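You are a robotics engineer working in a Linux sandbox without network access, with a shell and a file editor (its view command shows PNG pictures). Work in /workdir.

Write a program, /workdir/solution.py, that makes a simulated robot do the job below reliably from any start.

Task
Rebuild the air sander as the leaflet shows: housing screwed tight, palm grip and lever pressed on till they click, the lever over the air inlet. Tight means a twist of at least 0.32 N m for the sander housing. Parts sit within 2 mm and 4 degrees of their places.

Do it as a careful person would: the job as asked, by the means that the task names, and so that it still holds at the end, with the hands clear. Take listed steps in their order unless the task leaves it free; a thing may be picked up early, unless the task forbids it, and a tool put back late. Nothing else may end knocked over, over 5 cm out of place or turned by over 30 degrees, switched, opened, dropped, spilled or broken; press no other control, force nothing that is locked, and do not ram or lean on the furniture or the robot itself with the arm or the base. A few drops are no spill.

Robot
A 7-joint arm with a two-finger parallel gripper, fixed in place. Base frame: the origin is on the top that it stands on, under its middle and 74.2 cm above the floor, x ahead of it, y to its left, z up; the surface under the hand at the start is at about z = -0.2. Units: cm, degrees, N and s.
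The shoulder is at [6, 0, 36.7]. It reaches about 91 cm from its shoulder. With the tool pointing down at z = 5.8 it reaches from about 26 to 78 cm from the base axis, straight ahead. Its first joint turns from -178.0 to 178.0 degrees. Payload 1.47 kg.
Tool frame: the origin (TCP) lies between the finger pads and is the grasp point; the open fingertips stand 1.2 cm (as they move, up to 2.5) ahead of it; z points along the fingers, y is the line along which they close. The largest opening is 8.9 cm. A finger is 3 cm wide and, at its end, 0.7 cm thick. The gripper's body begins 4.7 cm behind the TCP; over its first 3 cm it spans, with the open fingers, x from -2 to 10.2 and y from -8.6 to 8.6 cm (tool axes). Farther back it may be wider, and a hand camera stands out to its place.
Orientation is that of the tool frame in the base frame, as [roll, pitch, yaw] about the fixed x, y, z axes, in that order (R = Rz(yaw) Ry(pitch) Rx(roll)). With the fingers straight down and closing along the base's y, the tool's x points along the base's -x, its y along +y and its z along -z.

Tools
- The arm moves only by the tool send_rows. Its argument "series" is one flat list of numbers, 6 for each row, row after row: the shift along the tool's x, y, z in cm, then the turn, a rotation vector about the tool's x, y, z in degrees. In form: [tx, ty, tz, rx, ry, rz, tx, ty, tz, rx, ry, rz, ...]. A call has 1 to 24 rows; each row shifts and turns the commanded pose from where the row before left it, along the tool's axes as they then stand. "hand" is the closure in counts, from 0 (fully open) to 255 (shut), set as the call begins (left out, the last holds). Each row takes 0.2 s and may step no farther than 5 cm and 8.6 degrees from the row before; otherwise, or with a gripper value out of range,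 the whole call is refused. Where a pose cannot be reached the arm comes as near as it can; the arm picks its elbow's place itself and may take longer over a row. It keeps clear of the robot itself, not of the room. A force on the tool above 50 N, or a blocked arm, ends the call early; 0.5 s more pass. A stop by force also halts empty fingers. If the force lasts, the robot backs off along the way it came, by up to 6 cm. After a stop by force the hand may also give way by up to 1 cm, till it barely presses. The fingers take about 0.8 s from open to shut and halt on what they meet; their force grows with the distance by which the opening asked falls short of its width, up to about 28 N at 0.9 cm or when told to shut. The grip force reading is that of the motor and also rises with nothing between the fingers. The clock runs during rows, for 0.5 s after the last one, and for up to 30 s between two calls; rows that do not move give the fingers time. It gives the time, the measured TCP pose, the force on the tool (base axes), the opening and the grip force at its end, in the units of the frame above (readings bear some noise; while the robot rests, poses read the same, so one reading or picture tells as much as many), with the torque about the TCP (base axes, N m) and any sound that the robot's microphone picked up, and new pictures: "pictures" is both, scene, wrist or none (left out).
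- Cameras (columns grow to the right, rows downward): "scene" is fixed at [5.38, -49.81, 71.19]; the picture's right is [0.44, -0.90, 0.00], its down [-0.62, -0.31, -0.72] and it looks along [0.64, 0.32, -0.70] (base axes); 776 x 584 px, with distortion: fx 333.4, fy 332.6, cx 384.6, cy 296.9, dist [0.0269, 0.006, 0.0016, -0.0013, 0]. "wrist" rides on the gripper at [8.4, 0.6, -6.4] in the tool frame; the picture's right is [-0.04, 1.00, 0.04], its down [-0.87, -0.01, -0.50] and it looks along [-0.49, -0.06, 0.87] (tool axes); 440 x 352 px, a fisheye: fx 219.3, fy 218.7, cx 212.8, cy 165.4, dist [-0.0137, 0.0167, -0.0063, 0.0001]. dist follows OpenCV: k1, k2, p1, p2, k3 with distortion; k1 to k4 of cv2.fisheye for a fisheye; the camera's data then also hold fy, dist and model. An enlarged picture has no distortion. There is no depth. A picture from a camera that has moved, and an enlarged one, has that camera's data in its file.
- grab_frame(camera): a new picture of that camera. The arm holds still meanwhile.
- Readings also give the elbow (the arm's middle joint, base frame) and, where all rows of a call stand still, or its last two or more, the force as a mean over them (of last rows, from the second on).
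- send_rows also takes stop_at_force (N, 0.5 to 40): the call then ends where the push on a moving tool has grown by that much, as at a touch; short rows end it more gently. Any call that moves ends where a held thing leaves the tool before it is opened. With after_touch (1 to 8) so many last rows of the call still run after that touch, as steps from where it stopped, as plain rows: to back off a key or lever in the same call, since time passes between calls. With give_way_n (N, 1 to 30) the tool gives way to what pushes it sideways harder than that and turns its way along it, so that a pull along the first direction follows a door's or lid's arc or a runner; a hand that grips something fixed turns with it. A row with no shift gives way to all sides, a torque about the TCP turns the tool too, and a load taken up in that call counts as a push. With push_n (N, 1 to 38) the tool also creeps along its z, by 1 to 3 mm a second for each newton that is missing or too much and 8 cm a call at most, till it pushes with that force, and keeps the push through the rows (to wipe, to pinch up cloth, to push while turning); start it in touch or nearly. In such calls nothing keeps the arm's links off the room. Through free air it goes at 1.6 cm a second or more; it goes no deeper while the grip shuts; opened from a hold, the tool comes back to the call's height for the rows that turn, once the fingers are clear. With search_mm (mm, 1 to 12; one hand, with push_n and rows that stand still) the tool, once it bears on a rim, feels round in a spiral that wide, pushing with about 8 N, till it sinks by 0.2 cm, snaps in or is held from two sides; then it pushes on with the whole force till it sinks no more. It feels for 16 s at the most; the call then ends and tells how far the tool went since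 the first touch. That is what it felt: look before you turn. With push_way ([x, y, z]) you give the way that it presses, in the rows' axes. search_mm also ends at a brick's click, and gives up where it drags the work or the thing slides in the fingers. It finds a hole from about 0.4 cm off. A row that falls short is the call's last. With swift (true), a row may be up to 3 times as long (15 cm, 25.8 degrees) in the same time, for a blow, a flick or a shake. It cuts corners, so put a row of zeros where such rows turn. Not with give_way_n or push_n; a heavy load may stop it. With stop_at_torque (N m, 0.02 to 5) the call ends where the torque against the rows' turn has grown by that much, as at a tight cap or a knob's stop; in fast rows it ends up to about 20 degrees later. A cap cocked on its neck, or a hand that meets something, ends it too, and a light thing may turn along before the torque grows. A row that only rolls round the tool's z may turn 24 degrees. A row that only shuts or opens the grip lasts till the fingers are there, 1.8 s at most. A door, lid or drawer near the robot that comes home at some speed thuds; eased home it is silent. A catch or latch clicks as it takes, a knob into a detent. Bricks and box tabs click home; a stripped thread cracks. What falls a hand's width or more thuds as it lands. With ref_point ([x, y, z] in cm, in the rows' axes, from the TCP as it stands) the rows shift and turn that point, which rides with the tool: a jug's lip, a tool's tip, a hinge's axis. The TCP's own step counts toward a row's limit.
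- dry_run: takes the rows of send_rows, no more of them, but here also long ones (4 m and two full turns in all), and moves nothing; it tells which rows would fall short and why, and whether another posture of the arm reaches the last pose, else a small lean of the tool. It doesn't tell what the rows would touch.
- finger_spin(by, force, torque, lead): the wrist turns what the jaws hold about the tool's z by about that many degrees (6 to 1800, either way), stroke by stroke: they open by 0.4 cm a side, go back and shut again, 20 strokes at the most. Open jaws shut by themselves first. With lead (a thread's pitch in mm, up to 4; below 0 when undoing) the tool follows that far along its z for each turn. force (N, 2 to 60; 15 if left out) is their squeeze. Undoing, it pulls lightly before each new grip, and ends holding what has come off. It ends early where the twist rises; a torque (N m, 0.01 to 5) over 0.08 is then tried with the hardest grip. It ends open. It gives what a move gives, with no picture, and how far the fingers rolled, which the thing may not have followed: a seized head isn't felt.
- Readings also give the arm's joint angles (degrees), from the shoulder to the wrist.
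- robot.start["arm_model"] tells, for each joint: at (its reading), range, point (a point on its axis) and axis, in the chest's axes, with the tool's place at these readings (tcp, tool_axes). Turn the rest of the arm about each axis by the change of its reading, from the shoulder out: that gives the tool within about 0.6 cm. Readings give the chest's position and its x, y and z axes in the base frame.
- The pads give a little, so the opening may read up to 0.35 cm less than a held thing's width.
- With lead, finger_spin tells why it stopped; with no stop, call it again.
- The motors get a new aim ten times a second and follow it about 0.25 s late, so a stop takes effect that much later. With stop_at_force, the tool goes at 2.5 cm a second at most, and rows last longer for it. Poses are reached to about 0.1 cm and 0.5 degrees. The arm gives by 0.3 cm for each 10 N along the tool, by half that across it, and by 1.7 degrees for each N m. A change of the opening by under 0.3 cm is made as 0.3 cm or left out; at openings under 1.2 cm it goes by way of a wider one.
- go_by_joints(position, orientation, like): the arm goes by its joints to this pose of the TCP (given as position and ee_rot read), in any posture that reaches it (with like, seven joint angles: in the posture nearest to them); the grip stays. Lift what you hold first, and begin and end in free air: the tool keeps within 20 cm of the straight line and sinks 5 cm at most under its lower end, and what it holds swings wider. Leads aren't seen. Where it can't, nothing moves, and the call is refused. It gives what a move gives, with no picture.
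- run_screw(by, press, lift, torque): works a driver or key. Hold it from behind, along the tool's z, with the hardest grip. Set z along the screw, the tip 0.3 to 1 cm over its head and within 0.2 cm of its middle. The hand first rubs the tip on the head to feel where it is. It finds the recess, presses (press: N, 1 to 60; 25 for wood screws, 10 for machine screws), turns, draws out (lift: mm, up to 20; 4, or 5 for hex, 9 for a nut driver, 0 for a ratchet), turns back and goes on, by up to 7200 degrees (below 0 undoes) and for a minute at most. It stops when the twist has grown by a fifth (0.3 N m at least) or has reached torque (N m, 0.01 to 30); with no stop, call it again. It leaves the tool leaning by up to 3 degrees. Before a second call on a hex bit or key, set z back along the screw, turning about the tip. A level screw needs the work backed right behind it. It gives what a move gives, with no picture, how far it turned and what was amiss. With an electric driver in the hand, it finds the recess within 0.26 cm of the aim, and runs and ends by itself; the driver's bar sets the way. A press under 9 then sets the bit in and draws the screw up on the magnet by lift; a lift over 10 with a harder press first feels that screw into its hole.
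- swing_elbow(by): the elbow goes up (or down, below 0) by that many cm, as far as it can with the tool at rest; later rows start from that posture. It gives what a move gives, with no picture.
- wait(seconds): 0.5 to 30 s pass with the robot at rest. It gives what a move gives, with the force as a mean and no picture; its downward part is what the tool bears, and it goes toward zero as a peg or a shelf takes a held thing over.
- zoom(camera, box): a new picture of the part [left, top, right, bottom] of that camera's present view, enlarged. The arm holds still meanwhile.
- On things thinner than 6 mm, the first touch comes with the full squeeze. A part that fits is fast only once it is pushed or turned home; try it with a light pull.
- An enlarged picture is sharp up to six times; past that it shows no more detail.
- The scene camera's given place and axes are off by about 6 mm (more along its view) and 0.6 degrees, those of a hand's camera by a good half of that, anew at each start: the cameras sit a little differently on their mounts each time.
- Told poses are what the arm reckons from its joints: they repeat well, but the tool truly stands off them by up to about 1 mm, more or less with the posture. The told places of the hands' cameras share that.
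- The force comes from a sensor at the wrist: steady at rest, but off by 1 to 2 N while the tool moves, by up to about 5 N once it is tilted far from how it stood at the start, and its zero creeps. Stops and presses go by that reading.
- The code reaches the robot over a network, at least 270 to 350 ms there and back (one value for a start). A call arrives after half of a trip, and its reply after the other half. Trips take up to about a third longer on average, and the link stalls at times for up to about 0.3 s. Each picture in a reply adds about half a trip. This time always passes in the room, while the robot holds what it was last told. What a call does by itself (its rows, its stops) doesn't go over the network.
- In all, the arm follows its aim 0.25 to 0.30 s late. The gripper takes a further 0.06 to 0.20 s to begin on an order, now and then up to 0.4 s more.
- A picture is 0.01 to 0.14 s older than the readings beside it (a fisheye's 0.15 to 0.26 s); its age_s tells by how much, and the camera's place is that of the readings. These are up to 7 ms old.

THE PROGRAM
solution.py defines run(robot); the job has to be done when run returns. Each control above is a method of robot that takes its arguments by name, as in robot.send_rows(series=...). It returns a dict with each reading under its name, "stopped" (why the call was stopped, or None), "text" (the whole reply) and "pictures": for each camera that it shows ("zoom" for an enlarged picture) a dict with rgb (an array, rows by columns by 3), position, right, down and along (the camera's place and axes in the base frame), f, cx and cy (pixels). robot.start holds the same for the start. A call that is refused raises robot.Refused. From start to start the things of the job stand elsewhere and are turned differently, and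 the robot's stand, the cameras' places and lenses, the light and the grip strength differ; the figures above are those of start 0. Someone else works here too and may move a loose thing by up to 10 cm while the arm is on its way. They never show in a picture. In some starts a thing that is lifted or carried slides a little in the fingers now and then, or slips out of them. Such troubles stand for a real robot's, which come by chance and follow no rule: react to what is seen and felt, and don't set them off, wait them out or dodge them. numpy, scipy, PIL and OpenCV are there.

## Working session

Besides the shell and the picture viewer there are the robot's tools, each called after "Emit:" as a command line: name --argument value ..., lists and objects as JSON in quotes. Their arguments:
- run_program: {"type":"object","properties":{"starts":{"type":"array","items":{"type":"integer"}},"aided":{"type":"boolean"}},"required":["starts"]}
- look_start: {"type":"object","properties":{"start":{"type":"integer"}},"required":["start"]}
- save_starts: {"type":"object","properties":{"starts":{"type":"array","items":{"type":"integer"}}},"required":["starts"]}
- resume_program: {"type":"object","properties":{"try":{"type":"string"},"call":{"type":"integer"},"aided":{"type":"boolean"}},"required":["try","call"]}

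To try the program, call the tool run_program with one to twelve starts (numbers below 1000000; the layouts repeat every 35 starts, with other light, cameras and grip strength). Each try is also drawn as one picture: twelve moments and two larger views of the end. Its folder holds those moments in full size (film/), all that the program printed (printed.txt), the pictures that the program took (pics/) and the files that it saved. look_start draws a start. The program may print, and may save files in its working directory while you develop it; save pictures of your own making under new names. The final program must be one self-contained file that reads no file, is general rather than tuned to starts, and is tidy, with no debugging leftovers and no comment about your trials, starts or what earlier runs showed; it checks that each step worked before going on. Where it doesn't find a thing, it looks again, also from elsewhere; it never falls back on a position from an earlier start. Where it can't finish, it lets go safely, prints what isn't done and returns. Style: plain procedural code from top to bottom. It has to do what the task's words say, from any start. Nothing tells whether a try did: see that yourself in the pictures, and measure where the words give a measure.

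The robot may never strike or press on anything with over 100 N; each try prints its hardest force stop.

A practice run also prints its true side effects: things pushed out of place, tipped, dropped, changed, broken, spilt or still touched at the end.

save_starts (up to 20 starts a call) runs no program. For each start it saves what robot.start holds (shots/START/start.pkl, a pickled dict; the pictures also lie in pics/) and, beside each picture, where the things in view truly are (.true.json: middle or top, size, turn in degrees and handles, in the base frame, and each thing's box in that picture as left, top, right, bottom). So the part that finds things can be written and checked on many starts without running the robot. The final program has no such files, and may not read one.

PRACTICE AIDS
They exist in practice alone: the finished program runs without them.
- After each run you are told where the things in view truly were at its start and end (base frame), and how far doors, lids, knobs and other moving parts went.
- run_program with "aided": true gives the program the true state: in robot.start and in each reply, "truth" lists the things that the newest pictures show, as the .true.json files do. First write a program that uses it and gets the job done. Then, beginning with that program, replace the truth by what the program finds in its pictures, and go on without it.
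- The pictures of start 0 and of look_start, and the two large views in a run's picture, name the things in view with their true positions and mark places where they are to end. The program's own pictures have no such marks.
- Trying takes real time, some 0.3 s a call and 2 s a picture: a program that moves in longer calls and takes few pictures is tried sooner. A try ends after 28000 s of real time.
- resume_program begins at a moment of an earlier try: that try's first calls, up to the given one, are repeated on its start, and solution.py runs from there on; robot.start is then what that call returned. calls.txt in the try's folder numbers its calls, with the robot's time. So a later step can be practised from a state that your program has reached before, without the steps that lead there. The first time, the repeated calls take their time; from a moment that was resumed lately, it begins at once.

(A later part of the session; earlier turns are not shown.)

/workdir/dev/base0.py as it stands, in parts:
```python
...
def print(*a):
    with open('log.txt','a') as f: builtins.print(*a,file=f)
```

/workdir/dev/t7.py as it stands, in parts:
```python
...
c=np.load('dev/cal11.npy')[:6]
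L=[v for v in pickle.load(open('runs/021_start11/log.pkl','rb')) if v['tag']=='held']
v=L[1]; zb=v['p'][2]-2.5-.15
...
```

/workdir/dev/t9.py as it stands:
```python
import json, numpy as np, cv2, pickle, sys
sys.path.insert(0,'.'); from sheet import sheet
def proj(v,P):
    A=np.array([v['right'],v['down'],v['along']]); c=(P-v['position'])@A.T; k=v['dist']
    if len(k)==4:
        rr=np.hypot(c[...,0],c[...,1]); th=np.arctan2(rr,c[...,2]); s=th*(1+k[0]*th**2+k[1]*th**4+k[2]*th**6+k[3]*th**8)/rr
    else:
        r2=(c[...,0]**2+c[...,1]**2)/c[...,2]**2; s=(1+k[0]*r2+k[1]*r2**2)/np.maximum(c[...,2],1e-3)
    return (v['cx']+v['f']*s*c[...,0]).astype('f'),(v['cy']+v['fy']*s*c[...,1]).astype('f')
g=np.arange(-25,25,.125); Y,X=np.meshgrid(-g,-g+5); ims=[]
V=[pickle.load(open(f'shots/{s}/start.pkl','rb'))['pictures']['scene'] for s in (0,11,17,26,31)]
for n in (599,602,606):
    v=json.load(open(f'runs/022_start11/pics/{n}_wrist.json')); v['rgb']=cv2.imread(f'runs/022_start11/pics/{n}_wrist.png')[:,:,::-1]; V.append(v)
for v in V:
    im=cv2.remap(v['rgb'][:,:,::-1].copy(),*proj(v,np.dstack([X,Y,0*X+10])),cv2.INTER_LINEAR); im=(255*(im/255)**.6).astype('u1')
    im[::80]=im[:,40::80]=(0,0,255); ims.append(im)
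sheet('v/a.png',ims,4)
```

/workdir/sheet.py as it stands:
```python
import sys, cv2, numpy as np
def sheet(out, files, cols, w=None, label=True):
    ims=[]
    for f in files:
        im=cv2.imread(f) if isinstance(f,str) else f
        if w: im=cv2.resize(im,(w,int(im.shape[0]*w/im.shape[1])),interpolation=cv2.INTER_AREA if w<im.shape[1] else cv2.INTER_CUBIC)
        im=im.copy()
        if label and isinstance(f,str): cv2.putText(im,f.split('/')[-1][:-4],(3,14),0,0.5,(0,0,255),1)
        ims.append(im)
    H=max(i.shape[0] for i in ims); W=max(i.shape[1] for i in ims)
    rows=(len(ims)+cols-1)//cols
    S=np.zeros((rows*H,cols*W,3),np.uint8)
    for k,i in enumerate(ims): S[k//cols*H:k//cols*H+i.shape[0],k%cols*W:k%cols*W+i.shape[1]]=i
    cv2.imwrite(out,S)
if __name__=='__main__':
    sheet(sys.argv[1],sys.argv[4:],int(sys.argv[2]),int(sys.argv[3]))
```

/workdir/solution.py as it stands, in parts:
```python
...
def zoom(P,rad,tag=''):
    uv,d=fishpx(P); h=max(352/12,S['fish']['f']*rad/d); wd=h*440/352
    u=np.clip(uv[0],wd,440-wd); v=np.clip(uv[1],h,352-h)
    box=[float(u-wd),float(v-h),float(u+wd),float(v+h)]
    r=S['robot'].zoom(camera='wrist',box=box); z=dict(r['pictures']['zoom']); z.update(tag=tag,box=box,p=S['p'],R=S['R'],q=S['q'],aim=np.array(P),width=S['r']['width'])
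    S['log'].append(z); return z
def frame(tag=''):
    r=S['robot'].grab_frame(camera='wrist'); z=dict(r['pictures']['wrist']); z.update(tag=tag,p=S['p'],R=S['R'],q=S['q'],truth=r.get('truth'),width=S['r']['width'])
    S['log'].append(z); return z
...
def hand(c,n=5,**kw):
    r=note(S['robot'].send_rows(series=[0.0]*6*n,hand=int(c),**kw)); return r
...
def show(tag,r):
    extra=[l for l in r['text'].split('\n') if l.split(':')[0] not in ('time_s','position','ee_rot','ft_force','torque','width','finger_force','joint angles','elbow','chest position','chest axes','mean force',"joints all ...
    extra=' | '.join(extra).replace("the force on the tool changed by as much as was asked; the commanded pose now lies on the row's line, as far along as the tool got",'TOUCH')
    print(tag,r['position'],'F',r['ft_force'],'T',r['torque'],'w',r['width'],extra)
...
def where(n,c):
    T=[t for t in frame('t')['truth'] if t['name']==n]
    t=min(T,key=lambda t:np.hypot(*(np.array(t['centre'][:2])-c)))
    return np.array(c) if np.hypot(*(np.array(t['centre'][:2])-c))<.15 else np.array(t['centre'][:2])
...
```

View /workdir/v/a.png

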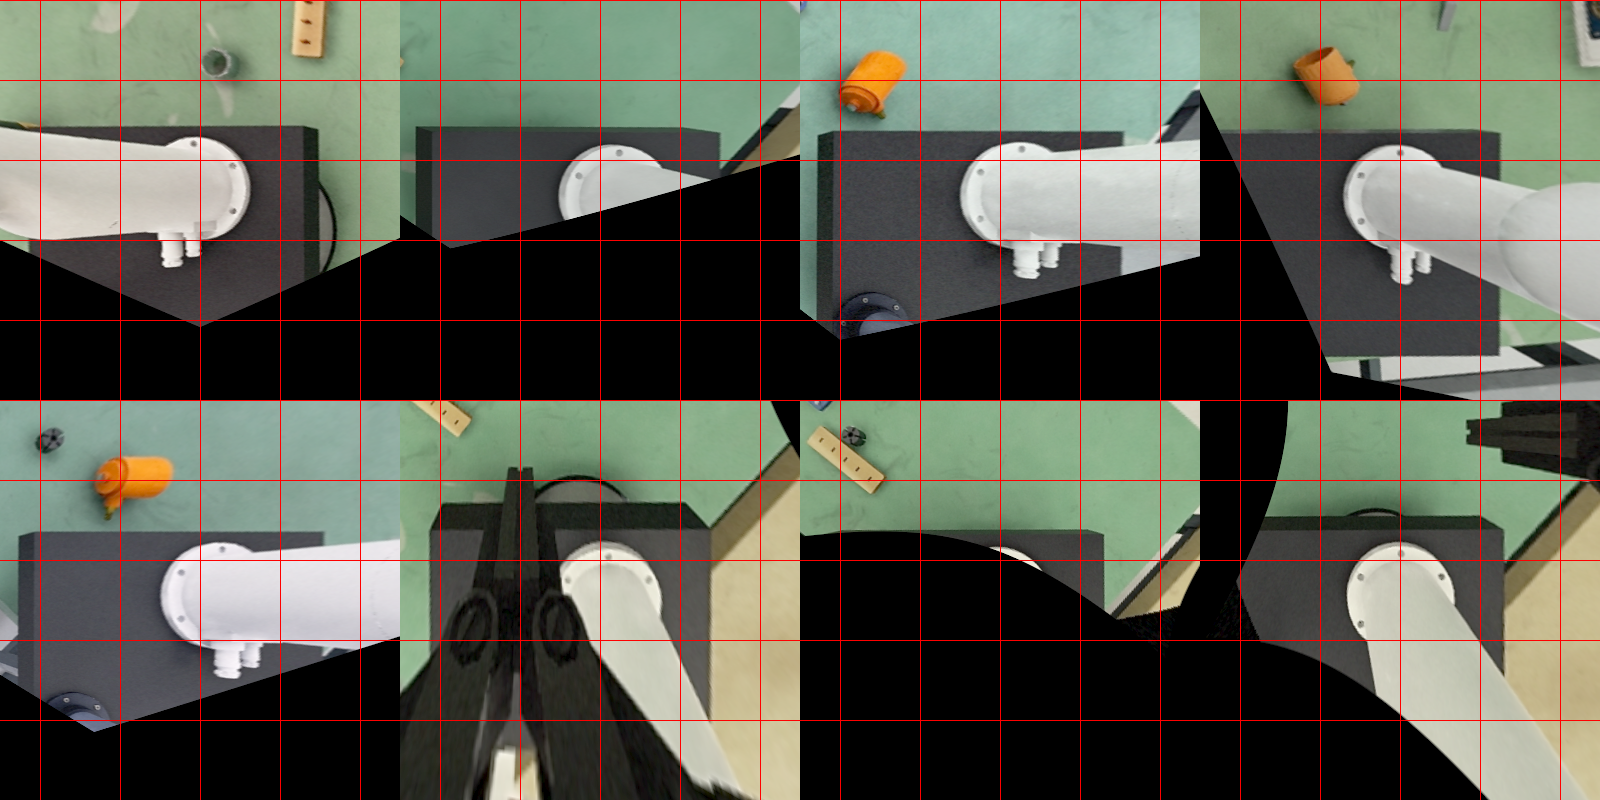

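```bash
cd /workdir; cat > dev/t10.py <<'E'
import json, numpy as np, cv2, pickle, sys
exec(open('dev/t9.py').read().split('g=np.arange')[0])
from collections import defaultdict
D=defaultdict(list)
for s in list(range(36))+[46,81,70035]:
  for cam in ('wrist','scene'):
    v=pickle.load(open(f'shots/{s}/start.pkl','rb'))['pictures'][cam]; L=np.log(v['rgb']+10.)
    for t in json.load(open(f'shots/{s}/pics/000_{cam}.true.json'))['things']:
        n=t['name']; r={'lower end plate':1.4,'upper end plate':1.7,'palm grip':1.8,'sander housing':1,'vane holder':1.3,'throttle lever':.2,'slotted rotor':1}.get(n)
        if not r: continue
        for nn,rr,z in [(n,r,t['foot_top_z'][1] if n[:2]!='sa' else 3),('table',5,0)]:
            a=np.linspace(0,6.28,24); P=np.c_[t['centre'][0]+rr*np.cos(a),t['centre'][1]+rr*np.sin(a),0*a+z]; u,w=proj(v,P)
            if u.min()<0 or w.min()<0 or u.max()>L.shape[1]-2 or w.max()>(200 if cam=='wrist' else 580) or (nn=='table' and n!='palm grip'): continue
            c=np.median(L[w.round().astype(int),u.round().astype(int)],0); D[nn].append([c[0]-c[1],c[2]-c[1],c[1]])
for n,d in D.items():
    d=np.array(d); print(f'{n:18s}',len(d),*[np.percentile(d[:,i],[0,10,50,90,100]).round(2) for i in range(3)])
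s=pickle.load(open('shots/3/start.pkl','rb')); print(s.keys()); print({k:v for k,v in s['pictures']['wrist'].items() if k!='rgb'})
from scipy.spatial.transform import Rotation as Rot
C=[]
for k in range(35):
    s=pickle.load(open(f'shots/{k}/start.pkl','rb')); R=Rot.from_euler('xyz',s['ee_rot'],degrees=True).as_matrix(); w=s['pictures']['wrist']; C.append(np.r_[R.T@(w['position']-s['position']),R.T@w['along'],w['f'],s['position'],s['joint angles']])
np.set_printoptions(suppress=True,linewidth=200); print(np.min(C,0).round(2)); print(np.max(C,0).round(2))
E
python3 dev/t10.py
```

```text
lower end plate    66 [-0.21 -0.1  -0.01  0.04  0.1 ] [-0.22 -0.12 -0.04  0.02  0.1 ] [4.1  4.55 4.79 5.01 5.12]
slotted rotor      68 [-0.46 -0.24 -0.12 -0.03  0.04] [-0.29 -0.18 -0.07  0.    0.08] [2.74 3.51 3.95 4.26 5.24]
upper end plate    68 [-0.18  0.04  0.17  0.3   0.39] [-1.4  -1.19 -0.86 -0.63 -0.37] [3.95 4.17 4.5  4.82 5.04]
palm grip          66 [-0.28 -0.11 -0.03  0.04  0.11] [-0.17 -0.06  0.02  0.1   0.17] [3.22 3.37 3.56 3.77 4.96]
table              62 [-0.47 -0.36 -0.3  -0.21 -0.17] [-0.37 -0.34 -0.24 -0.12 -0.08] [4.58 4.82 4.97 5.15 5.34]
vane holder        45 [0.09 0.16 0.25 0.36 0.43] [-0.67 -0.62 -0.5  -0.41 -0.31] [4.45 4.79 4.92 5.12 5.21]
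sander housing     58 [0.31 0.47 0.66 0.85 0.95] [-2.12 -1.81 -1.03 -0.57 -0.28] [4.22 4.41 4.69 4.87 5.04]
throttle lever     62 [-0.5  -0.27 -0.08  0.01  0.11] [-0.36 -0.21 -0.05  0.02  0.09] [4.03 4.31 4.74 4.95 5.26]
dict_keys(['stopped', 'text', 'time_s', 'position', 'ee_rot', 'ft_force', 'torque', 'width', 'finger_force', 'joint angles', 'elbow', 'chest position', 'chest axes', 'pictures', 'arm_model'])
{'position': array([36.47,  8.49, 38.3 ]), 'right': array([ 0.0045,  0.9998, -0.0202]), 'down': array([0.8372, 0.0073, 0.5468]), 'along': array([ 0.5468, -0.0194, -0.837 ]), 'f': 214.2, 'cx': 233.2, 'cy': 175.6, 'fy': 213.6, 'dist': array([ 0.0123,  0.0277, -0.005 ,  0.0007]), 'model': 'fisheye', 'age_s': 0.219}
[   8.33   -0.48   -6.98   -0.59   -0.07    0.81  197.9    11.77  -43.81   27.41 -104.1   -53.6   -71.7   107.6   -42.7    55.   -154.6 ]
[  9.31   0.69  -6.31  -0.44   0.07   0.9  232.6   47.16  45.54  37.58  90.1    4.9   68.6  148.5   49.    88.9  141.5 ]
```

```bash
mkdir -p /workdir/src && cd /workdir && cat > src/p0_head.py <<'E'
"""Rebuilds the air sander on its fixture.

Lengths are in cm and angles in degrees. A pose is a 4 x 4 matrix in the base
frame. A part's own frame has its origin in the middle of its underside, with z
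up. Part sizes are nominal; their common scale is measured on the fixture.
"""
import cv2
import numpy as np
from numpy.linalg import inv, norm
from scipy import ndimage
from scipy.optimize import least_squares
from scipy.spatial.transform import Rotation

arm = {}    # the robot, its last readings and the commanded pose
world = {}  # everything that has been measured


E
cat > src/p1_arm.py <<'E'
# ---------------------------------------------------------------- geometry

def shift(x, y, z):
    pose = np.eye(4)
    pose[:3, 3] = x, y, z
    return pose


def spin(axes, degrees):
    pose = np.eye(4)
    pose[:3, :3] = Rotation.from_euler(axes, degrees, degrees=True).as_matrix()
    return pose


def moved(x):
    """The pose for three shifts and a rotation vector."""
    pose = shift(*x[:3])
    pose[:3, :3] = Rotation.from_rotvec(x[3:6], degrees=True).as_matrix()
    return pose


def above(pose, height):
    return shift(0, 0, height) @ pose


def carried(pose, points):
    return np.asarray(points) @ pose[:3, :3].T + pose[:3, 3]


def wrap(degrees, period=360):
    return (degrees + period / 2) % period - period / 2


def direction(vector):
    return np.degrees(np.arctan2(vector[..., 1], vector[..., 0]))


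def bearing(point):
    """The direction in which a point lies from the arm's first joint."""
    return direction(point - arm["shoulder"])


def reach(point):
    return norm((point - arm["shoulder"])[..., :2], axis=-1)


def lean(pose):
    return np.degrees(np.arccos(np.clip(pose[2, 2], -1, 1)))


def pointing_down(heading, tilt=0):
    """Fingers down with the camera's side toward heading; a tilt swings the fingertips that way."""
    return spin("z", heading) @ spin("x", 180) @ spin("y", tilt)


# ---------------------------------------------------------------- the arm's shape and reach

def fingertip(opening):
    """How far the fingertips stand ahead of the TCP."""
    return np.sqrt(5.5 ** 2 - (opening / 2 - 0.9) ** 2) - 3


def forward(joints):
    """Tool poses, joint axes and points on those axes, for rows of joint angles."""
    model = arm["model"]
    pose = np.tile(shift(*arm["chest"]), (len(joints), 1, 1))
    axes, points = [], []
    for axis, point, angles in zip(model["axis"], model["point"], (joints - model["at"]).T):
        axes.append(pose[:, :3, :3] @ axis)
        points.append(pose[:, :3, :3] @ point + pose[:, :3, 3])
        turn = Rotation.from_rotvec(np.outer(angles, axis) / norm(axis), degrees=True).as_matrix()
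        pose[:, :3, :3] = pose[:, :3, :3] @ turn
        pose[:, :3, 3] = points[-1] - pose[:, :3, :3] @ point
    tool = shift(*model["tcp"])
    tool[:3, :3] = np.transpose(model["tool_axes"])
    return pose @ tool, np.stack(axes, 1), np.stack(points, 1)


def postures(poses, like=None):
    """Joint angles for tool poses, NaN where out of reach. The elbow stays up, or as in like."""
    poses = np.array(poses)
    low, high = np.transpose(arm["model"]["range"]) + [[3], [-3]]
    low[1], low[3], high[3] = -65, 48, 174
    joints = np.tile([0., 20, 0, 115, 0, 40, 0] if like is None else like, (len(poses), 1))
    if like is None:
        joints[:, 0] = bearing(poses[:, :3, 3] - 25 * poses[:, :3, 2])
        joints[:, 6] = wrap(joints[:, 0] - direction(poses[:, :3, 1]) - 90)
    for _ in range(30):
        now, axes, points = forward(joints)
        turn = Rotation.from_matrix(poses[:, :3, :3] @ now[:, :3, :3].swapaxes(1, 2))
        error = np.c_[(poses - now)[:, :3, 3] / 30, turn.as_rotvec()]
        rates = np.dstack([np.cross(axes, now[:, None, :3, 3] - points) / 30, axes])
        rates[:, 2] = 0
        pull = np.linalg.solve(rates.swapaxes(1, 2) @ rates + 1e-3 * np.eye(6), error[..., None])
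        step = np.degrees(rates @ pull)[..., 0]
        joints += step / np.maximum(1, abs(step).max(1, keepdims=True) / 20)
        joints[:, :6] = np.clip(joints, low, high)[:, :6]
    joints[:, 6] = wrap(joints[:, 6])
    joints[(norm(error, axis=1) > 2e-3) | (abs(joints[:, 6]) > high[6])] = np.nan
    return joints


def hand_balls(opening):
    """Balls (x, y, z, radius) in the tool frame that cover the hand."""
    tip, half = fingertip(opening), opening / 2
    x, y, z = arm["camera"][:3, 3]
    balls = [(0, 0, -10, 4.3), (0, 0, -14.5, 4.8), (0, 0, -19, 5.2), (0, 0, -24, 6),
             (-3.8, 0, -9.3, 2.5), (-3.8, 0, -11.5, 2.5), (5, 0, -10, 3)]
    for side in (-1, 1):
        balls += [(along, side * (half + 0.35), tip - back, 0.35)
                  for along in (-1.15, 0, 1.15) for back in (0.35, 1.6, 3.2)]
        balls += [(0, side * (half + out), tip - back, size)
                  for out, back, size in ((0.8, 1.8, 0.8), (1.3, 3.8, 1.4), (2.0, 6.0, 1.9))]
        balls += [(0, side * (half + 2.4), -6, 2.4), (0, side * 1.8, -7, 2.6),
                  (x, y + side, z - 0.7, 2.7)]
    return np.array(balls)


def clearance(joints, opening, skip=(), load=()):
    """For rows of joint angles, the least gap between the arm with its load and anything else."""
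    gap = np.full(len(joints), -99.0)
    valid = ~np.isnan(joints[:, 0])
    if not valid.any():
        return gap
    poses, _, points = forward(joints[valid])
    balls = np.vstack([hand_balls(opening), *load])
    forearm = np.stack([points[:, 5] + share * (points[:, 3] - points[:, 5])
                        for share in (0, 0.25, 0.5)], 1)
    at = np.hstack([balls[:, :3] @ poses[:, :3, :3].swapaxes(1, 2) + poses[:, None, :3, 3], forearm])
    size = np.r_[balls[:, 3], 6, 6.5, 6.5]
    free = (distance_to_things(at, skip) - size).min(1)
    floor = (at[..., 2] - size).min(1) - world["table"]
    gap[valid] = np.where(floor < 0, floor - 5, free)
    return gap


def distance_to_things(at, skip=()):
    """From points to the robot's stand and column, the bulky things, the fixture and the parts."""
    stand = norm(np.maximum(abs(at - [0, 4, 0]) - [14.3, 17.3, 10], 0), axis=-1)
    posts = [(*arm["shoulder"][:2], 6.5, 43)]
    posts += [post for name, group in world["posts"].items() if name not in skip for post in group]
    x, y, size, top = np.transpose(posts)
    beside = np.hypot(at[..., :1] - x, at[..., 1:2] - y) - size
    small = np.hypot(np.maximum(beside, 0), np.maximum(at[..., 2:] - top, 0)).min(-1)
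    if "room" in world:
        cells = np.moveaxis((at - world["room corner"]) / ROOM_CELL, -1, 0)
        bulky = ndimage.map_coordinates(world["room"], cells, order=1, mode="nearest")
    else:
        bulky = at[..., 2] - ROOM_HEIGHT
    return np.minimum(np.minimum(stand, small), bulky)


# ---------------------------------------------------------------- moving

def note(reply):
    """Keeps the readings of a reply."""
    arm["pose"] = shift(*reply["position"]) @ spin("xyz", reply["ee_rot"])
    arm["joints"] = np.array(reply["joint angles"], float)
    arm["width"] = reply["width"]
    arm["force"] = np.array(reply["ft_force"], float)
    arm["twist"] = reply["torque"][2]
    arm["steady"] = False
    if "heard" in reply["text"]:
        arm["heard"] += reply["text"].split("heard", 1)[1]
    if "the measured one" in reply["text"] or "out of reach" in reply["text"]:
        arm["aim"] = arm["pose"]
    return reply


def send(rows, **options):
    return note(arm["robot"].send_rows(series=np.ravel(rows).astype(float).tolist(), **options))


def slide(goal, step=2.0, **options):
    """Goes straight to the position of a pose, without turning. False if something stopped it."""
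    start = arm["aim"]
    way = goal[:3, 3] - start[:3, 3]
    count = int(np.clip(np.ceil(norm(way) / step), 1, 24))
    arm["aim"] = shift(*way) @ start
    reply = send([np.r_[way @ start[:3, :3] / count, 0, 0, 0]] * count, **options)
    if reply["stopped"] and arm["aim"] is not arm["pose"]:
        share = (arm["pose"] - start)[:3, 3] @ way / max(way @ way, 1e-6)
        arm["aim"] = shift(*(np.clip(share, 0, 1) * way)) @ start
    return not reply["stopped"]


def set_opening(opening):
    send(np.zeros((2, 6)), hand=int(np.clip(round((8.88 - opening) / 0.0349), 0, 255)))


def swing(goal, joints):
    """One move by the joints. True if the arm arrived."""
    angles = Rotation.from_matrix(goal[:3, :3]).as_euler("xyz", degrees=True)
    try:
        reply = arm["robot"].go_by_joints(position=goal[:3, 3].tolist(), orientation=angles.tolist(),
                                          like=joints.tolist())
    except arm["robot"].Refused:
        return False
    arm["aim"] = goal
    return not note(reply)["stopped"]


def drawn_back(pose, height):
    """A pose raised to at least that height and drawn toward the middle of the arm's range."""
    place = pose[:3, 3]
    rise = max(0, world["table"] + height - place[2])
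    outward = np.clip(np.clip(reach(place), 32, 62) - reach(place), -0.6 * rise, 0.6 * rise)
    return shift(*carried(spin("z", bearing(place)), [outward, 0, rise])) @ pose


def travel(goal, skip=()):
    """Goes through free air to a pose, by the lowest way that is clear. True if it arrived."""
    start, last = arm["joints"], postures([goal])[0]
    ends = clearance(np.array([start, last]), arm["width"], skip, arm["load"])
    wanted = min(2.0, ends.min() - 0.2)
    routes = []
    for height in (0, 9, 14, 19, 26, 36, 48, 56):
        out, back = drawn_back(arm["pose"], height), drawn_back(goal, height)
        stops = np.array([start, postures([out], start)[0], postures([back])[0], last])
        stops = stops[~np.isnan(stops[:, 0]) | [False, False, False, True]]
        path = np.vstack([np.linspace(a, b, 30) for a, b in zip(stops, stops[1:])])
        sink = min(arm["pose"][2, 3], goal[2, 3]) - forward(np.nan_to_num(path))[0][:, 2, 3].min()
        gap = clearance(path, arm["width"], skip, arm["load"]).min()
        routes.append((min(gap, wanted) - 0.01 * (sink > 1), -height, stops))
        if routes[-1][0] >= wanted:
            break
    gap, _, stops = max(routes, key=lambda route: route[:2])
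    log("travel", goal[:3, 3], "ends", ends, "gap", gap, "via", -_)  #D
    if gap < min(0, ends[0] - 0.3):
        return False
    for a, b in zip(stops, stops[1:]):
        pieces = int(np.ceil((abs(b - a) / [40, 50, 40, 70, 60, 60, 400]).max()))
        for joints in np.linspace(a, b, pieces + 1)[1:]:
            if min(abs(joints - arm["joints"]).max(), abs(joints - last).max()) > 1:
                if not swing(forward(joints[None])[0][0], joints):
                    return False
    return swing(goal, last)


E
cat > src/p2_cam.py <<'E'
# ---------------------------------------------------------------- pictures

def as_view(picture):
    """A picture with the told pose of its camera."""
    told = shift(*picture["position"])
    told[:3, :3] = np.transpose([picture["right"], picture["down"], picture["along"]])
    return dict(picture, told=told, soft=cv2.GaussianBlur(picture["rgb"].astype("f"), (0, 0), 0.8))


def eye(view):
    return view["told"] @ world["mount"]


def pixels(view, points):
    """Where points that are given in the camera's frame show in its picture."""
    flat, depth = points[..., :2], points[..., 2:]
    if view.get("model") == "fisheye":
        aside = norm(flat, axis=-1, keepdims=True) + 1e-9
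        angle = np.arctan2(aside, depth)
        bent = angle * np.polyval([*view["dist"][::-1], 1], np.minimum(angle, 1.3) ** 2)
        return flat / aside * bent * [view["f"], view["fy"]] + [view["cx"], view["cy"]]
    return flat / np.maximum(depth, 1e-3) * view["f"] + [view["cx"], view["cy"]]


def sample(view, points, image=None):
    """The picture's colours at a grid of points in the base frame; 0 outside of it."""
    at = pixels(view, carried(inv(eye(view)), points)).astype("f")
    return cv2.remap(view["soft"] if image is None else image, at, None, cv2.INTER_LINEAR)


def settle():
    if not arm["steady"]:
        note(arm["robot"].wait(seconds=0.5))
        arm["steady"] = True


def whole_view():
    settle()
    return as_view(arm["robot"].grab_frame(camera="wrist")["pictures"]["wrist"])


def close_view(point, radius):
    """An enlarged picture of what lies within a radius of a point."""
    settle()
    lens = arm["lens"]
    size = np.array(lens["rgb"].shape[1::-1])
    seen = carried(inv(arm["pose"] @ arm["camera"] @ world["mount"]), point)
    half = np.clip(lens["f"] * np.arctan2(radius, norm(seen)), 30, size.min() / 2)
    middle = np.clip(pixels(lens, seen), half, size - half)
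    box = np.r_[middle - half, middle + half].tolist()
    return as_view(arm["robot"].zoom(camera="wrist", box=box)["pictures"]["zoom"])


def look_down_on(point, distance, slants=(0, -12, 12, -24, 24, -36)):
    """Brings the camera over a point, as steeply as the arm and the room allow."""
    camera = pointing_down(0, 18) @ shift(*-arm["camera"][:3, 3])
    poses = [shift(*point) @ spin("z", bearing(point)) @ spin("y", slant) @ spin("z", turn)
             @ shift(0, 0, distance) @ camera
             for slant in slants for turn in (0, 45, -45, 90, -90, 135, -135, 165, -165)]
    gaps = clearance(postures(poses), arm["width"])
    return any(travel(poses[i]) for i in np.flatnonzero(gaps > 1.5)[:3])


def table_grid(middle, half, cell):
    """Level points around a point, with rows along y and columns along x."""
    steps = np.arange(-round(half / cell), round(half / cell) + 1) * cell
    x, y = np.meshgrid(steps, steps)
    return np.dstack([x, y, 0 * x]) + middle


def ramp(value, low, high):
    return np.clip((value - low) / (high - low), 0, 1).astype("f")


def tones(rgb):
    """Redness, blueness and brightness, as logarithms."""
    red, green, blue = np.moveaxis(np.log(rgb + 10.0), -1, 0)
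    return red - green, blue - green, green


def ring_mean(image, inner, outer):
    """For each cell, the mean over a ring around it; the radii are in cells."""
    away = norm(table_grid(0, outer + 1, 1), axis=-1)
    ring = ramp(away, outer + 0.5, outer - 0.5) * ramp(away, inner - 1, inner)
    return cv2.filter2D(image, -1, ring / ring.sum(), borderType=cv2.BORDER_CONSTANT)


# ---------------------------------------------------------------- fitting shapes to pictures

def circle(radius, height, contrast=(0, 0, 0), arc=(0, 360), count=48):
    """An outline: rows of point, tangent and the colour step to look for (zeros: any)."""
    angle = np.radians(np.linspace(*arc, 2 * count + 1)[1::2])
    x, y, zero = np.cos(angle), np.sin(angle), 0 * angle
    return np.c_[radius * x, radius * y, zero + height, -y, x, zero, np.tile(contrast, (count, 1))]


def find_edges(view, outline, pose, span):
    """Looks across an outline, posed in the camera's frame, for the nearest strong edges."""
    at = pixels(view, carried(pose, outline[:, :3]))
    along = pixels(view, carried(pose, outline[:, :3] + 1e-3 * outline[:, 3:6])) - at
    normal = along[:, ::-1] * [-1, 1] / (norm(along, axis=1, keepdims=True) + 1e-12)
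    steps = np.arange(-span - 1, span + 1.01, 0.5)
    strip = cv2.remap(view["soft"], (at[:, None] + normal[:, None] * steps[:, None]).astype("f"),
                      None, cv2.INTER_CUBIC, borderMode=cv2.BORDER_REPLICATE)
    change, contrast = strip[:, :-2] - strip[:, 2:], outline[:, None, 6:]
    slope = np.where(contrast.any(2), (change * contrast).sum(2), norm(change, axis=2))
    best = np.argmax(slope[:, 1:-1] * np.exp(-0.5 * (steps[2:-2] / span) ** 2), 1)
    before, peak, after = (slope[np.arange(len(at)), best + i] for i in range(3))
    nudge = np.clip(0.5 * (before - after) / np.minimum(before - 2 * peak + after, -1e-6), -1, 1)
    inside = ((at > 3) & (at < np.array(view["rgb"].shape[1::-1]) - 4)).all(1)
    weight = inside * ramp(peak, 2, 8) * (peak >= np.maximum(before, after))
    return at + (steps[best + 2] + 0.5 * nudge)[:, None] * normal, normal, weight


def fit_edges(views, outlines, posed, x, spans, spread):
    """Adjusts x till the outlines, at posed(x, view) in each camera's frame, lie on edges.

    Gives x and, for each point of the outlines, whether an edge was found there.
    """
    first = x = np.array(x, float)

    def gaps(x):
        return np.concatenate([
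            ((pixels(view, carried(posed(x, view), outline[:, :3])) - at) * normal).sum(1)
            for view, outline, (at, normal, _) in zip(views, outlines, edges)])

    for span in spans:
        edges = [find_edges(view, outline, posed(x, view), span)
                 for view, outline in zip(views, outlines)]
        weight = np.concatenate([found[2] for found in edges])
        x = least_squares(lambda x: np.r_[gaps(x) * weight, (x - first) / spread], x, loss="cauchy",
                          f_scale=max(0.5, span / 5), x_scale="jac", max_nfev=12).x
    return x, (weight > 0.2) & (abs(gaps(x)) < 1.5)


def fit_silhouettes(views, masks, points, posed, x, spread):
    """Adjusts x till the posed points reach as far in every direction as the masks do.

    Gives x and the mean misfit in pixels.
    """
    first = x = np.array(x, float)
    ways = circle(1, 0)[:, :2].T
    extents = [(np.argwhere(mask)[:, ::-1] @ ways).max(0) + 0.3 for mask in masks]

    def gaps(x):
        return np.concatenate([(pixels(view, carried(posed(x, view), points)) @ ways).max(0) - extent
                               for view, extent in zip(views, extents)])

    for loss, width in (("soft_l1", 3), ("cauchy", 1)):
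        x = least_squares(lambda x: np.r_[gaps(x), (x - first) / spread], x, loss=loss,
                          f_scale=width, x_scale="jac", max_nfev=30).x
    return x, abs(gaps(x)).mean()


E
cat > src/p3_room.py <<'E'
# ---------------------------------------------------------------- the fixture and the room

def spot_fixture(view, around):
    """The best place for a yellow ring on a blue plate, and how well it matches."""
    grid = table_grid([*around[:2], world["table"] + 0.7], 48, 0.2)
    red, blue, _ = tones(sample(view, grid))
    plate = ramp(blue, 0.05, 0.2) * ramp(blue - red, 0.25, 0.45)
    pad = ramp(blue, -0.3, -0.6) * ramp(red, -0.1, 0)
    score = ring_mean(plate, 20, 23) * ring_mean(1 - plate, 0, 16)
    score *= ramp(ring_mean(pad, 14, 20), 0, 0.15) * (abs(reach(grid) - 52) < 26)
    return grid.reshape(-1, 3)[score.argmax()], score.max()


def find_fixture(scene):
    """Looks first where the room's camera is aimed, then to both sides of that."""
    aim = scene["position"] - scene["along"] * scene["position"][2] / scene["along"][2]
    for side in (0, 40, -40, 80, -80):
        way = spin("z", np.clip(bearing(aim) + side, -80, 80))
        point = carried(shift(*arm["shoulder"][:2], 0) @ way, [52, 0, 0])
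        if look_down_on(point, SURVEY_DISTANCE):
            place, score = spot_fixture(whole_view(), point)
            log("fixture", place, score)  #D
            if score > 0.3:
                return place * [1, 1, 0]
    return None


def survey(middle):
    """Wide and enlarged pictures from above a point and from a ring around it."""
    ring = carried(shift(*middle) @ spin("z", bearing(middle) - 30), circle(29, 0, count=6)[:, :3])
    wide, close = [], []
    for point in [*ring, middle]:
        if look_down_on(point, SURVEY_DISTANCE) or look_down_on(point, SURVEY_DISTANCE + 10):
            wide.append(whole_view())
            close.append((close_view(point, 21), point))
    return wide, close


def fixture_outline(view, foot):
    """The edges of the shaft's tip, the flange and the yellow pad that a view can show."""
    sight = foot - eye(view)[:3, 3]
    far, aside = direction(sight), norm(sight[:2])
    half = 180 - np.degrees(np.arccos(min(1, 2.4 / aside)))
    bright, yellow = (0.33, 0.33, 0.33), (0.5, 0.5, -1)
    edges = [circle(2.36, 3.94, bright, (far - half, far + half)), circle(0.464, 8.59, count=36),
             circle(3.54, 0.69, yellow, (far + 100, far + 260) if aside > 3 else (0, 360))]
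    if aside > 3:
        edges.append(circle(2.35, 3.38, bright, (far + half + 10, far + 350 - half), 30))
    return np.vstack(edges)


def measure_fixture(guess):
    """Finds the fixture's place and scale, and how the camera truly sits on the hand."""
    over = shift(*-arm["camera"][:2, 3], 0)
    steep, slanted = [], []
    for turn, height, offset in ((0, 26, over), (-120, 15.5, over), (-120, 14.5, None), (0, 14.5, None),
                                 (0, 15.5, over), (120, 24, over), (120, 15.5, over), (120, 14.5, None)):
        pose = above(shift(*guess), height) @ pointing_down(bearing(guess) + turn)
        if travel(pose if offset is None else pose @ offset):
            view = close_view(guess + [0, 0, 4], 4.2)
            (slanted if offset is None else steep).append(view)
    if len(steep) < 3 or not slanted:
        return False

    def posed(x, view):
        return inv(view["told"] @ moved(x)) @ shift(*x[6:9]) @ np.diag([x[9], x[9], x[9], 1])

    pads = [ndimage.binary_opening((blue < -0.7) & (abs(red - 0.1) < 0.25), iterations=2)
            for red, blue, _ in (tones(view["soft"]) for view in steep)]
    if not all(pad.any() for pad in pads):
        return False
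    spread = np.r_[[0.3] * 6, 2, 2, 1, 0.05]
    x, misfit = fit_silhouettes(steep, pads, circle(3.54, 0.69)[:, :3], posed, np.r_[np.zeros(6), guess, 1.05], spread / 3)
    log("coarse", x, misfit)  #D
    views = steep + slanted
    x, found = fit_edges(views, [fixture_outline(view, x[6:9]) for view in views], posed, x,
                         (14, 10, 7, 5, 3, 2, 2), spread)
    log("fine", x, found.mean())  #D
    world.update(mount=moved(x), foot=x[6:9], table=x[8], scale=x[9])
    return found.mean() > 0.6


E
cat > src/dev.py <<'E'


# ---- dev harness
import pickle as _pk, time as _tm, traceback as _tb
_L=[]; _N=[0]
np.set_printoptions(suppress=True,linewidth=200,precision=3)
def _f(a):
    if isinstance(a,(float,np.floating)): return f'{a:.3f}'
    return str(a)
def log(*a):
    with open('log.txt','a') as f: print(*[_f(x) for x in a],file=f)
_SK=('time_s','position','ee_rot','ft_force','torque','width','finger_force','joint angles','elbow','chest position','chest axes','mean force',"joints allow a turn about the tool's z of")
class _Spy:
    def __init__(s,r): s.r=r; s.start=r.start; s.Refused=r.Refused
    def __getattr__(s,n):
        def call(**k):
            _N[0]+=1
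            try: r=getattr(s.r,n)(**k)
            except s.r.Refused as e: log(f'#{_N[0]} REFUSED',n,k,e); raise
            if r.get('pictures'):
                for c,p in r['pictures'].items():
                    p=dict(p); p['jpg']=cv2.imencode('.png',p.pop('rgb'))[1]
                    p.update(truth=r.get('truth'),pose=arm.get('pose'),width=arm.get('width'),tag=arm.get('tag',''),call=_N[0],mount=world.get('mount'),scale=world.get('scale'),table=world.get('table'),foot=world.get('foot')); _L.append(p); arm['truth']=r.get('truth')
                log(f'#{_N[0]} pic {len(_L)-1}',n,arm.get('tag',''))
            elif 'position' in r:
                ex=' | '.join(l for l in r['text'].split('\n') if l.split(':')[0] not in _SK).replace("the force on the tool changed by as much as was asked; the commanded pose now lies on the row's line, as far along as the tool got",'TOUCH')
                log(f"#{_N[0]} {r['time_s']}",n[:4],r['position'],'F',r['ft_force'],'Tz',r['torque'][2],'w',r['width'],np.round(r['joint angles']).astype(int) if n[0]=='g' else {a:b for a,b in k.items() if a not in('series','seconds')} or '',ex)
            return r
        return call
_run=run
def run(robot):
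    try: _run(_Spy(robot))
    except BaseException: log(_tb.format_exc()); raise
    finally:
        log('cpu',_tm.process_time()); _pk.dump((_L,{k:v for k,v in world.items() if k!='room'},{k:v for k,v in arm.items() if k in('model','chest','shoulder','camera')}),open('log.pkl','wb'))
E
cat > src/x_collect.py <<'E'
SURVEY_DISTANCE=46; ROOM_HEIGHT=30; ROOM_CELL=1.5
def run(robot):
    start = robot.start
    arm.update(robot=robot, model=start["arm_model"], chest=start["chest position"], heard="", load=[])
    arm["shoulder"] = np.add(arm["chest"], arm["model"]["point"][0])
    note(start)
    arm["lens"] = as_view(start["pictures"]["wrist"])
    arm.update(aim=arm["pose"], camera=inv(arm["pose"]) @ arm["lens"]["told"])
    world.update(mount=np.eye(4), table=0.0, scale=1.05, posts={})
    slide(above(arm["aim"], max(0, 42 - arm["aim"][2, 3])), 4)
    arm['tag']='find'
    guess = find_fixture(start["pictures"]["scene"])
    arm['tag']='survey'
    survey(guess)
    global ROOM_HEIGHT
    ROOM_HEIGHT=9
    arm['tag']='cal'
    measure_fixture(guess)
    set_opening(0); top=above(shift(*world['foot']),8.69*world['scale']+fingertip(0))@pointing_down(bearing(guess))
    travel(above(top,1.5)); slide(above(top,-1),stop_at_force=3); settle(); log('touch',arm['pose'][2,3]-top[2,3],arm['force'])
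    slide(above(top,3))
E
cat > build.py <<'E'
import sys,re
# usage: build.py dev|final part...
mode=sys.argv[1]; parts=sys.argv[2:]
import glob
if not parts: parts=sorted(glob.glob('src/p*.py'))
s=''.join(open(p).read() for p in parts)
if mode=='final': s=''.join(l for l in s.splitlines(True) if not l.rstrip().endswith('#D')).rstrip()+'\n'
else: s+=open('src/dev.py').read()
open('solution.py','w').write(s); compile(s,'solution.py','exec'); print(len(s.splitlines()),'lines')
E
python3 build.py dev src/p0_head.py src/p1_arm.py src/p2_cam.py src/p3_room.py src/x_collect.py
df -h /workdir | tail -1; du -sh runs
```

```text
548 lines
/dev/vda        252G  1.8G   80G   3% /
280M	runs
```

Emit:
run_program --starts '[116,105]' --aided true

```text
start 116: the program crashed; ended at 82 s after 61 calls; force stops 0; side effects: none; picture: runs/023_start116/film.png
truly, at the start (base frame, cm): large bearing middle [34.5, 38.0, -0.2], turned -74.0 degrees; lower end plate middle [28.2, 44.7, 0.1], turned 28.0 degrees; slotted rotor middle [34.7, 26.2, 0.3], turned 104.0 degrees; motor cylinder middle [35.1, 18.7, 0.3], turned 87.0 degrees; rotor vane middle [21.8, 22.1, 0.6], turned 142.0 degrees; rotor vane middle [23.6, 24.3, 0.6], turned -39.0 degrees; rotor vane middle [25.3, 26.4, 0.6], turned 142.0 degrees; rotor vane middle [27.1, 28.6, 0.6], turned -39.0 degrees; rotor vane middle [28.8, 30.8, 0.6], turned -39.0 degrees; upper end plate middle [55.8, 15.4, 0.0], turned 40.0 degrees; small bearing middle [59.1, 40.2, -0.2], turned -8.0 degrees; sander housing middle [45.8, 56.9, 1.4], turned 60.0 degrees; palm grip middle [44.9, 22.6, 0.0], turned 60.0 degrees; throttle lever middle [56.1, 44.2, -0.1], turned 58.0 degrees; leaflet middle [17.7,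 58.9, 12.6], turned 43.0 degrees; vane holder middle [25.3, 26.4, -0.1], turned 51.0 degrees
truly, at the end (base frame, cm): large bearing middle [34.5, 38.0, -0.2], turned -74.0 degrees; lower end plate middle [28.2, 44.7, 0.1], turned 28.0 degrees; slotted rotor middle [34.7, 26.2, 0.3], turned 104.0 degrees; motor cylinder middle [35.1, 18.7, 0.3], turned 87.0 degrees; rotor vane middle [21.8, 22.1, 0.6], turned 142.0 degrees; rotor vane middle [23.6, 24.3, 0.6], turned -39.0 degrees; rotor vane middle [25.3, 26.4, 0.6], turned 142.0 degrees; rotor vane middle [27.1, 28.6, 0.6], turned -39.0 degrees; rotor vane middle [28.8, 30.8, 0.6], turned -39.0 degrees; upper end plate middle [55.8, 15.4, 0.0], turned 40.0 degrees; small bearing middle [59.1, 40.2, -0.2], turned -8.0 degrees; sander housing middle [45.8, 56.9, 1.4], turned 60.0 degrees; palm grip middle [44.9, 22.6, 0.0], turned 60.0 degrees; throttle lever middle [56.1, 44.2, -0.1], turned 58.0 degrees; vane holder middle [25.3, 26.4, -0.1], turned 51.0 degrees; leaflet middle [17.7, 58.9, 12.6], turned 43.0 degrees
Traceback (most recent call last):
  File "solution.py", line 545, in run
    try: _run(_Spy(robot))
         ~~~~^^^^^^^^^^^^^
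  File "solution.py", line 511, in run
    set_opening(0); top=above(shift(*world['foot']),8.69*world['scale']+fingertip(0))@pointing_down(bearing(guess))
                                     ~~~~~^^^^^^^^
KeyError: 'foot'

start 105: the program ran to its end; ended at 99 s after 67 calls; force stops 0; side effects: none; picture: runs/023_start105/film.png
truly, at the start (base frame, cm): large bearing middle [41.4, -14.1, 0.2], turned 55.0 degrees; lower end plate middle [57.4, -1.3, 0.5], turned 33.0 degrees; slotted rotor middle [58.3, -21.8, 0.7], turned -159.0 degrees; motor cylinder middle [23.9, 4.6, 0.7], turned 123.0 degrees; upper end plate middle [50.8, -3.8, 0.4], turned 165.0 degrees; small bearing middle [54.9, -26.3, 0.2], turned 3.0 degrees; sander housing middle [78.3, 1.0, 1.8], turned -5.0 degrees; palm grip middle [43.9, -37.5, 0.4], turned -58.0 degrees; throttle lever middle [69.5, -21.7, 0.3], turned 37.0 degrees; leaflet middle [69.7, 19.0, 12.4], turned -6.0 degrees; tool oil bottle middle [12.2, 32.9, 10.6], turned -6.0 degrees; vane holder middle [32.6, -8.3, 0.3], turned -4.0 degrees
truly, at the end (base frame, cm): large bearing middle [41.4, -14.1, 0.2], turned 55.0 degrees; lower end plate middle [57.4, -1.3, 0.5], turned 33.0 degrees; slotted rotor middle [58.3, -21.8, 0.7], turned -159.0 degrees; motor cylinder middle [23.9, 4.6, 0.7], turned 123.0 degrees; upper end plate middle [50.8, -3.8, 0.4], turned 165.0 degrees; small bearing middle [54.9, -26.3, 0.2], turned 3.0 degrees; sander housing middle [78.3, 1.0, 1.8], turned -5.0 degrees; palm grip middle [43.9, -37.5, 0.4], turned -58.0 degrees; throttle lever middle [69.5, -21.7, 0.3], turned 37.0 degrees; vane holder middle [32.6, -8.3, 0.3], turned -4.0 degrees; leaflet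 middle [69.7, 19.0, 12.4], turned -6.0 degrees
```

```bash
cd /workdir; ls runs | tail -2; for d in $(ls -d runs/* | tail -2); do grep -v ' wait \| pic ' $d/log.txt | cut -c1-150 | tail -42 | grep -v '^#.*go_b'; done
```

```text
023_start105
023_start116
travel [42.53  12.826 37.305] ends [5.764 5.787] gap 2.000 via 0
travel [ 25.845 -11.73   37.305] ends [5.693 5.787] gap 2.000 via 0
travel [29.745 -0.188 37.305] ends [5.09  5.787] gap 2.000 via 0
travel [ 31.476 -29.158  37.305] ends [5.78  5.787] gap 2.000 via 0
travel [ 58.434 -37.78   37.305] ends [5.811 5.787] gap 2.000 via 0
travel [ 49.998 -11.653  37.305] ends [5.821 5.787] gap 2.000 via 0
travel [ 47.693 -11.023  26.   ] ends [14.045 13.864] gap 2.000 via 0
travel [62.041 -7.9   15.5  ] ends [13.823  5.295] gap 2.000 via 0
travel [ 55.769 -13.604  14.5  ] ends [5.384 4.295] gap 2.000 via 0
travel [ 55.769 -13.604  14.5  ] ends [4.33  4.295] gap 2.000 via 0
travel [ 47.693 -11.023  15.5  ] ends [4.328 5.295] gap 2.000 via 0
travel [ 57.572 -21.887  24.   ] ends [ 5.358 13.795] gap 2.000 via 0
travel [ 57.572 -21.887  15.5  ] ends [13.768  5.295] gap 2.000 via 0
travel [ 55.769 -13.604  14.5  ] ends [5.351 4.295] gap 2.000 via 0
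coarse [ -0.382   0.196   0.028   0.103   0.472   0.002  55.725 -13.692   0.161   1.015] 0.586
fine [ -0.36    1.14   -1.812   0.124   0.477  -0.052  55.723 -13.69    2.171   1.019] 0.673
#63 90.9 send [55.81, -13.57, 14.44] F [-0.2, 0.0, 0.1] Tz 0.000 w 0.000 {'hand': 254} 
travel [ 55.723 -13.69   14.95 ] ends [3.058 3.524] gap 2.000 via 0
#65 96.2 send [55.74, -13.7, 12.46] F [0.3, 0.3, 0.4] Tz 0.000 w 0.000 {'stop_at_force': 3} 
touch -1.030 [-0.1  0.1  0.4]
#67 98.9 send [55.69, -13.7, 16.41] F [-0.3, 0.5, 0.0] Tz -0.010 w 0.000  
cpu 1.929
travel [33.011 55.5   36.818] ends [5.25  5.295] gap 2.000 via 0
travel [13.428 35.303 36.818] ends [5.287 5.295] gap 2.000 via 0
travel [25.808  9.089 36.818] ends [5.245 5.295] gap 2.000 via 0
travel [41.846  4.067 36.818] ends [5.317 5.295] gap 2.000 via 0
travel [63.596 22.191 36.818] ends [5.254 5.295] gap 2.000 via 0
travel [37.358 28.625 36.818] ends [5.239 5.295] gap 2.000 via 0
travel [35.525 26.92  26.   ] ends [12.68  12.093] gap 2.000 via 0
travel [39.611 42.588 15.5  ] ends [12.06   5.291] gap 2.000 via 0
travel [42.091 33.575 14.5  ] ends [5.31  4.291] gap 2.000 via 0
travel [42.091 33.575 14.5  ] ends [4.248 4.291] gap 2.000 via 0
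travel [35.525 26.92  15.5  ] ends [4.227 5.291] gap 2.000 via 0
travel [51.137 31.216 24.   ] ends [ 5.287 13.791] gap 2.000 via 0
travel [51.137 31.216 15.5  ] ends [13.782  5.291] gap 2.000 via 0
travel [42.091 33.575 14.5  ] ends [5.236 4.291] gap 2.000 via 0
#61 81.4 send [42.09, 33.6, 14.49] F [-0.1, -0.1, 0.2] Tz -0.010 w 0.000 {'hand': 254} 
Traceback (most recent call last):
  File "solution.py", line 545, in run
    try: _run(_Spy(robot))
         ~~~~^^^^^^^^^^^^^
  File "solution.py", line 511, in run
    set_opening(0); top=above(shift(*world['foot']),8.69*world['scale']+fingertip(0))@pointing_down(bearing(guess))
                                     ~~~~~^^^^^^^^
KeyError: 'foot'

cpu 1.712
```

```bash
cd /workdir && cat > dev/off.py <<'E'
import sys,glob,pickle
sys.path.insert(0,'/workdir')
from sheet import sheet
for _p in sorted(glob.glob('/workdir/src/p*.py')): exec(compile(open(_p).read(),_p,'exec'))
np.set_printoptions(suppress=True,linewidth=200,precision=3)
def log(*a):
    if VERB[0]: print(*[f'{x:.3f}' if isinstance(x,float) else x for x in a])
VERB=[1]
def load(d,tags=None):
    d=sorted(glob.glob(f'/workdir/runs/*{d}'))[-1]
    L,w,a=pickle.load(open(d+'/log.pkl','rb')); world.clear(); world.update(w); arm.update(a); out=[]
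    for i,p in enumerate(L):
        if tags and not any(p['tag'].startswith(t) for t in tags): continue
        p['rgb']=cv2.imdecode(p.pop('jpg'),1); p['i']=i; out.append(as_view(p))
    return out
def bgr(v): return v['rgb'][:,:,::-1].copy()
def lab(im,t):
    im=np.ascontiguousarray(im); cv2.putText(im,str(t),(3,18),0,0.6,(255,255,255),3); cv2.putText(im,str(t),(3,18),0,0.6,(0,0,200),1); return im
def draw(v,pts,k=1,im=None,ok=None):
    if im is None: im=cv2.resize(bgr(v),None,fx=k,fy=k,interpolation=cv2.INTER_CUBIC)
    for i,u in enumerate((pixels(v,pts)+.5)*k-.5):
        cv2.circle(im,(int(round(u[0])),int(round(u[1]))),1,(255,0,255) if ok is None or ok[i] else (255,255,0),-1)
    return im
E
python3 -c "
exec(open('dev/off.py').read())
L=load('start116'); sheet('v/a.png',[lab(bgr(v),v['i']) for v in L],6,300)
print(np.array(tones(L[15]['soft'][220,30:130:6])).round(2))"
```

```text
[[-0.36 -0.36 -0.37 -0.35 -0.37 -0.42 -0.42 -0.41 -0.42 -0.41 -0.4  -0.41  0.21  0.24  0.08 -0.1   0.02]
 [-0.24 -0.25 -0.25 -0.24 -0.24  0.23  0.24  0.23  0.24  0.24  0.23  0.24 -0.55 -0.65 -0.21  0.04  0.05]
 [ 4.89  4.89  4.88  4.81  4.62  4.51  4.46  4.46  4.45  4.38  4.35  4.3   4.97  4.98  4.01  3.79  3.3 ]]
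```

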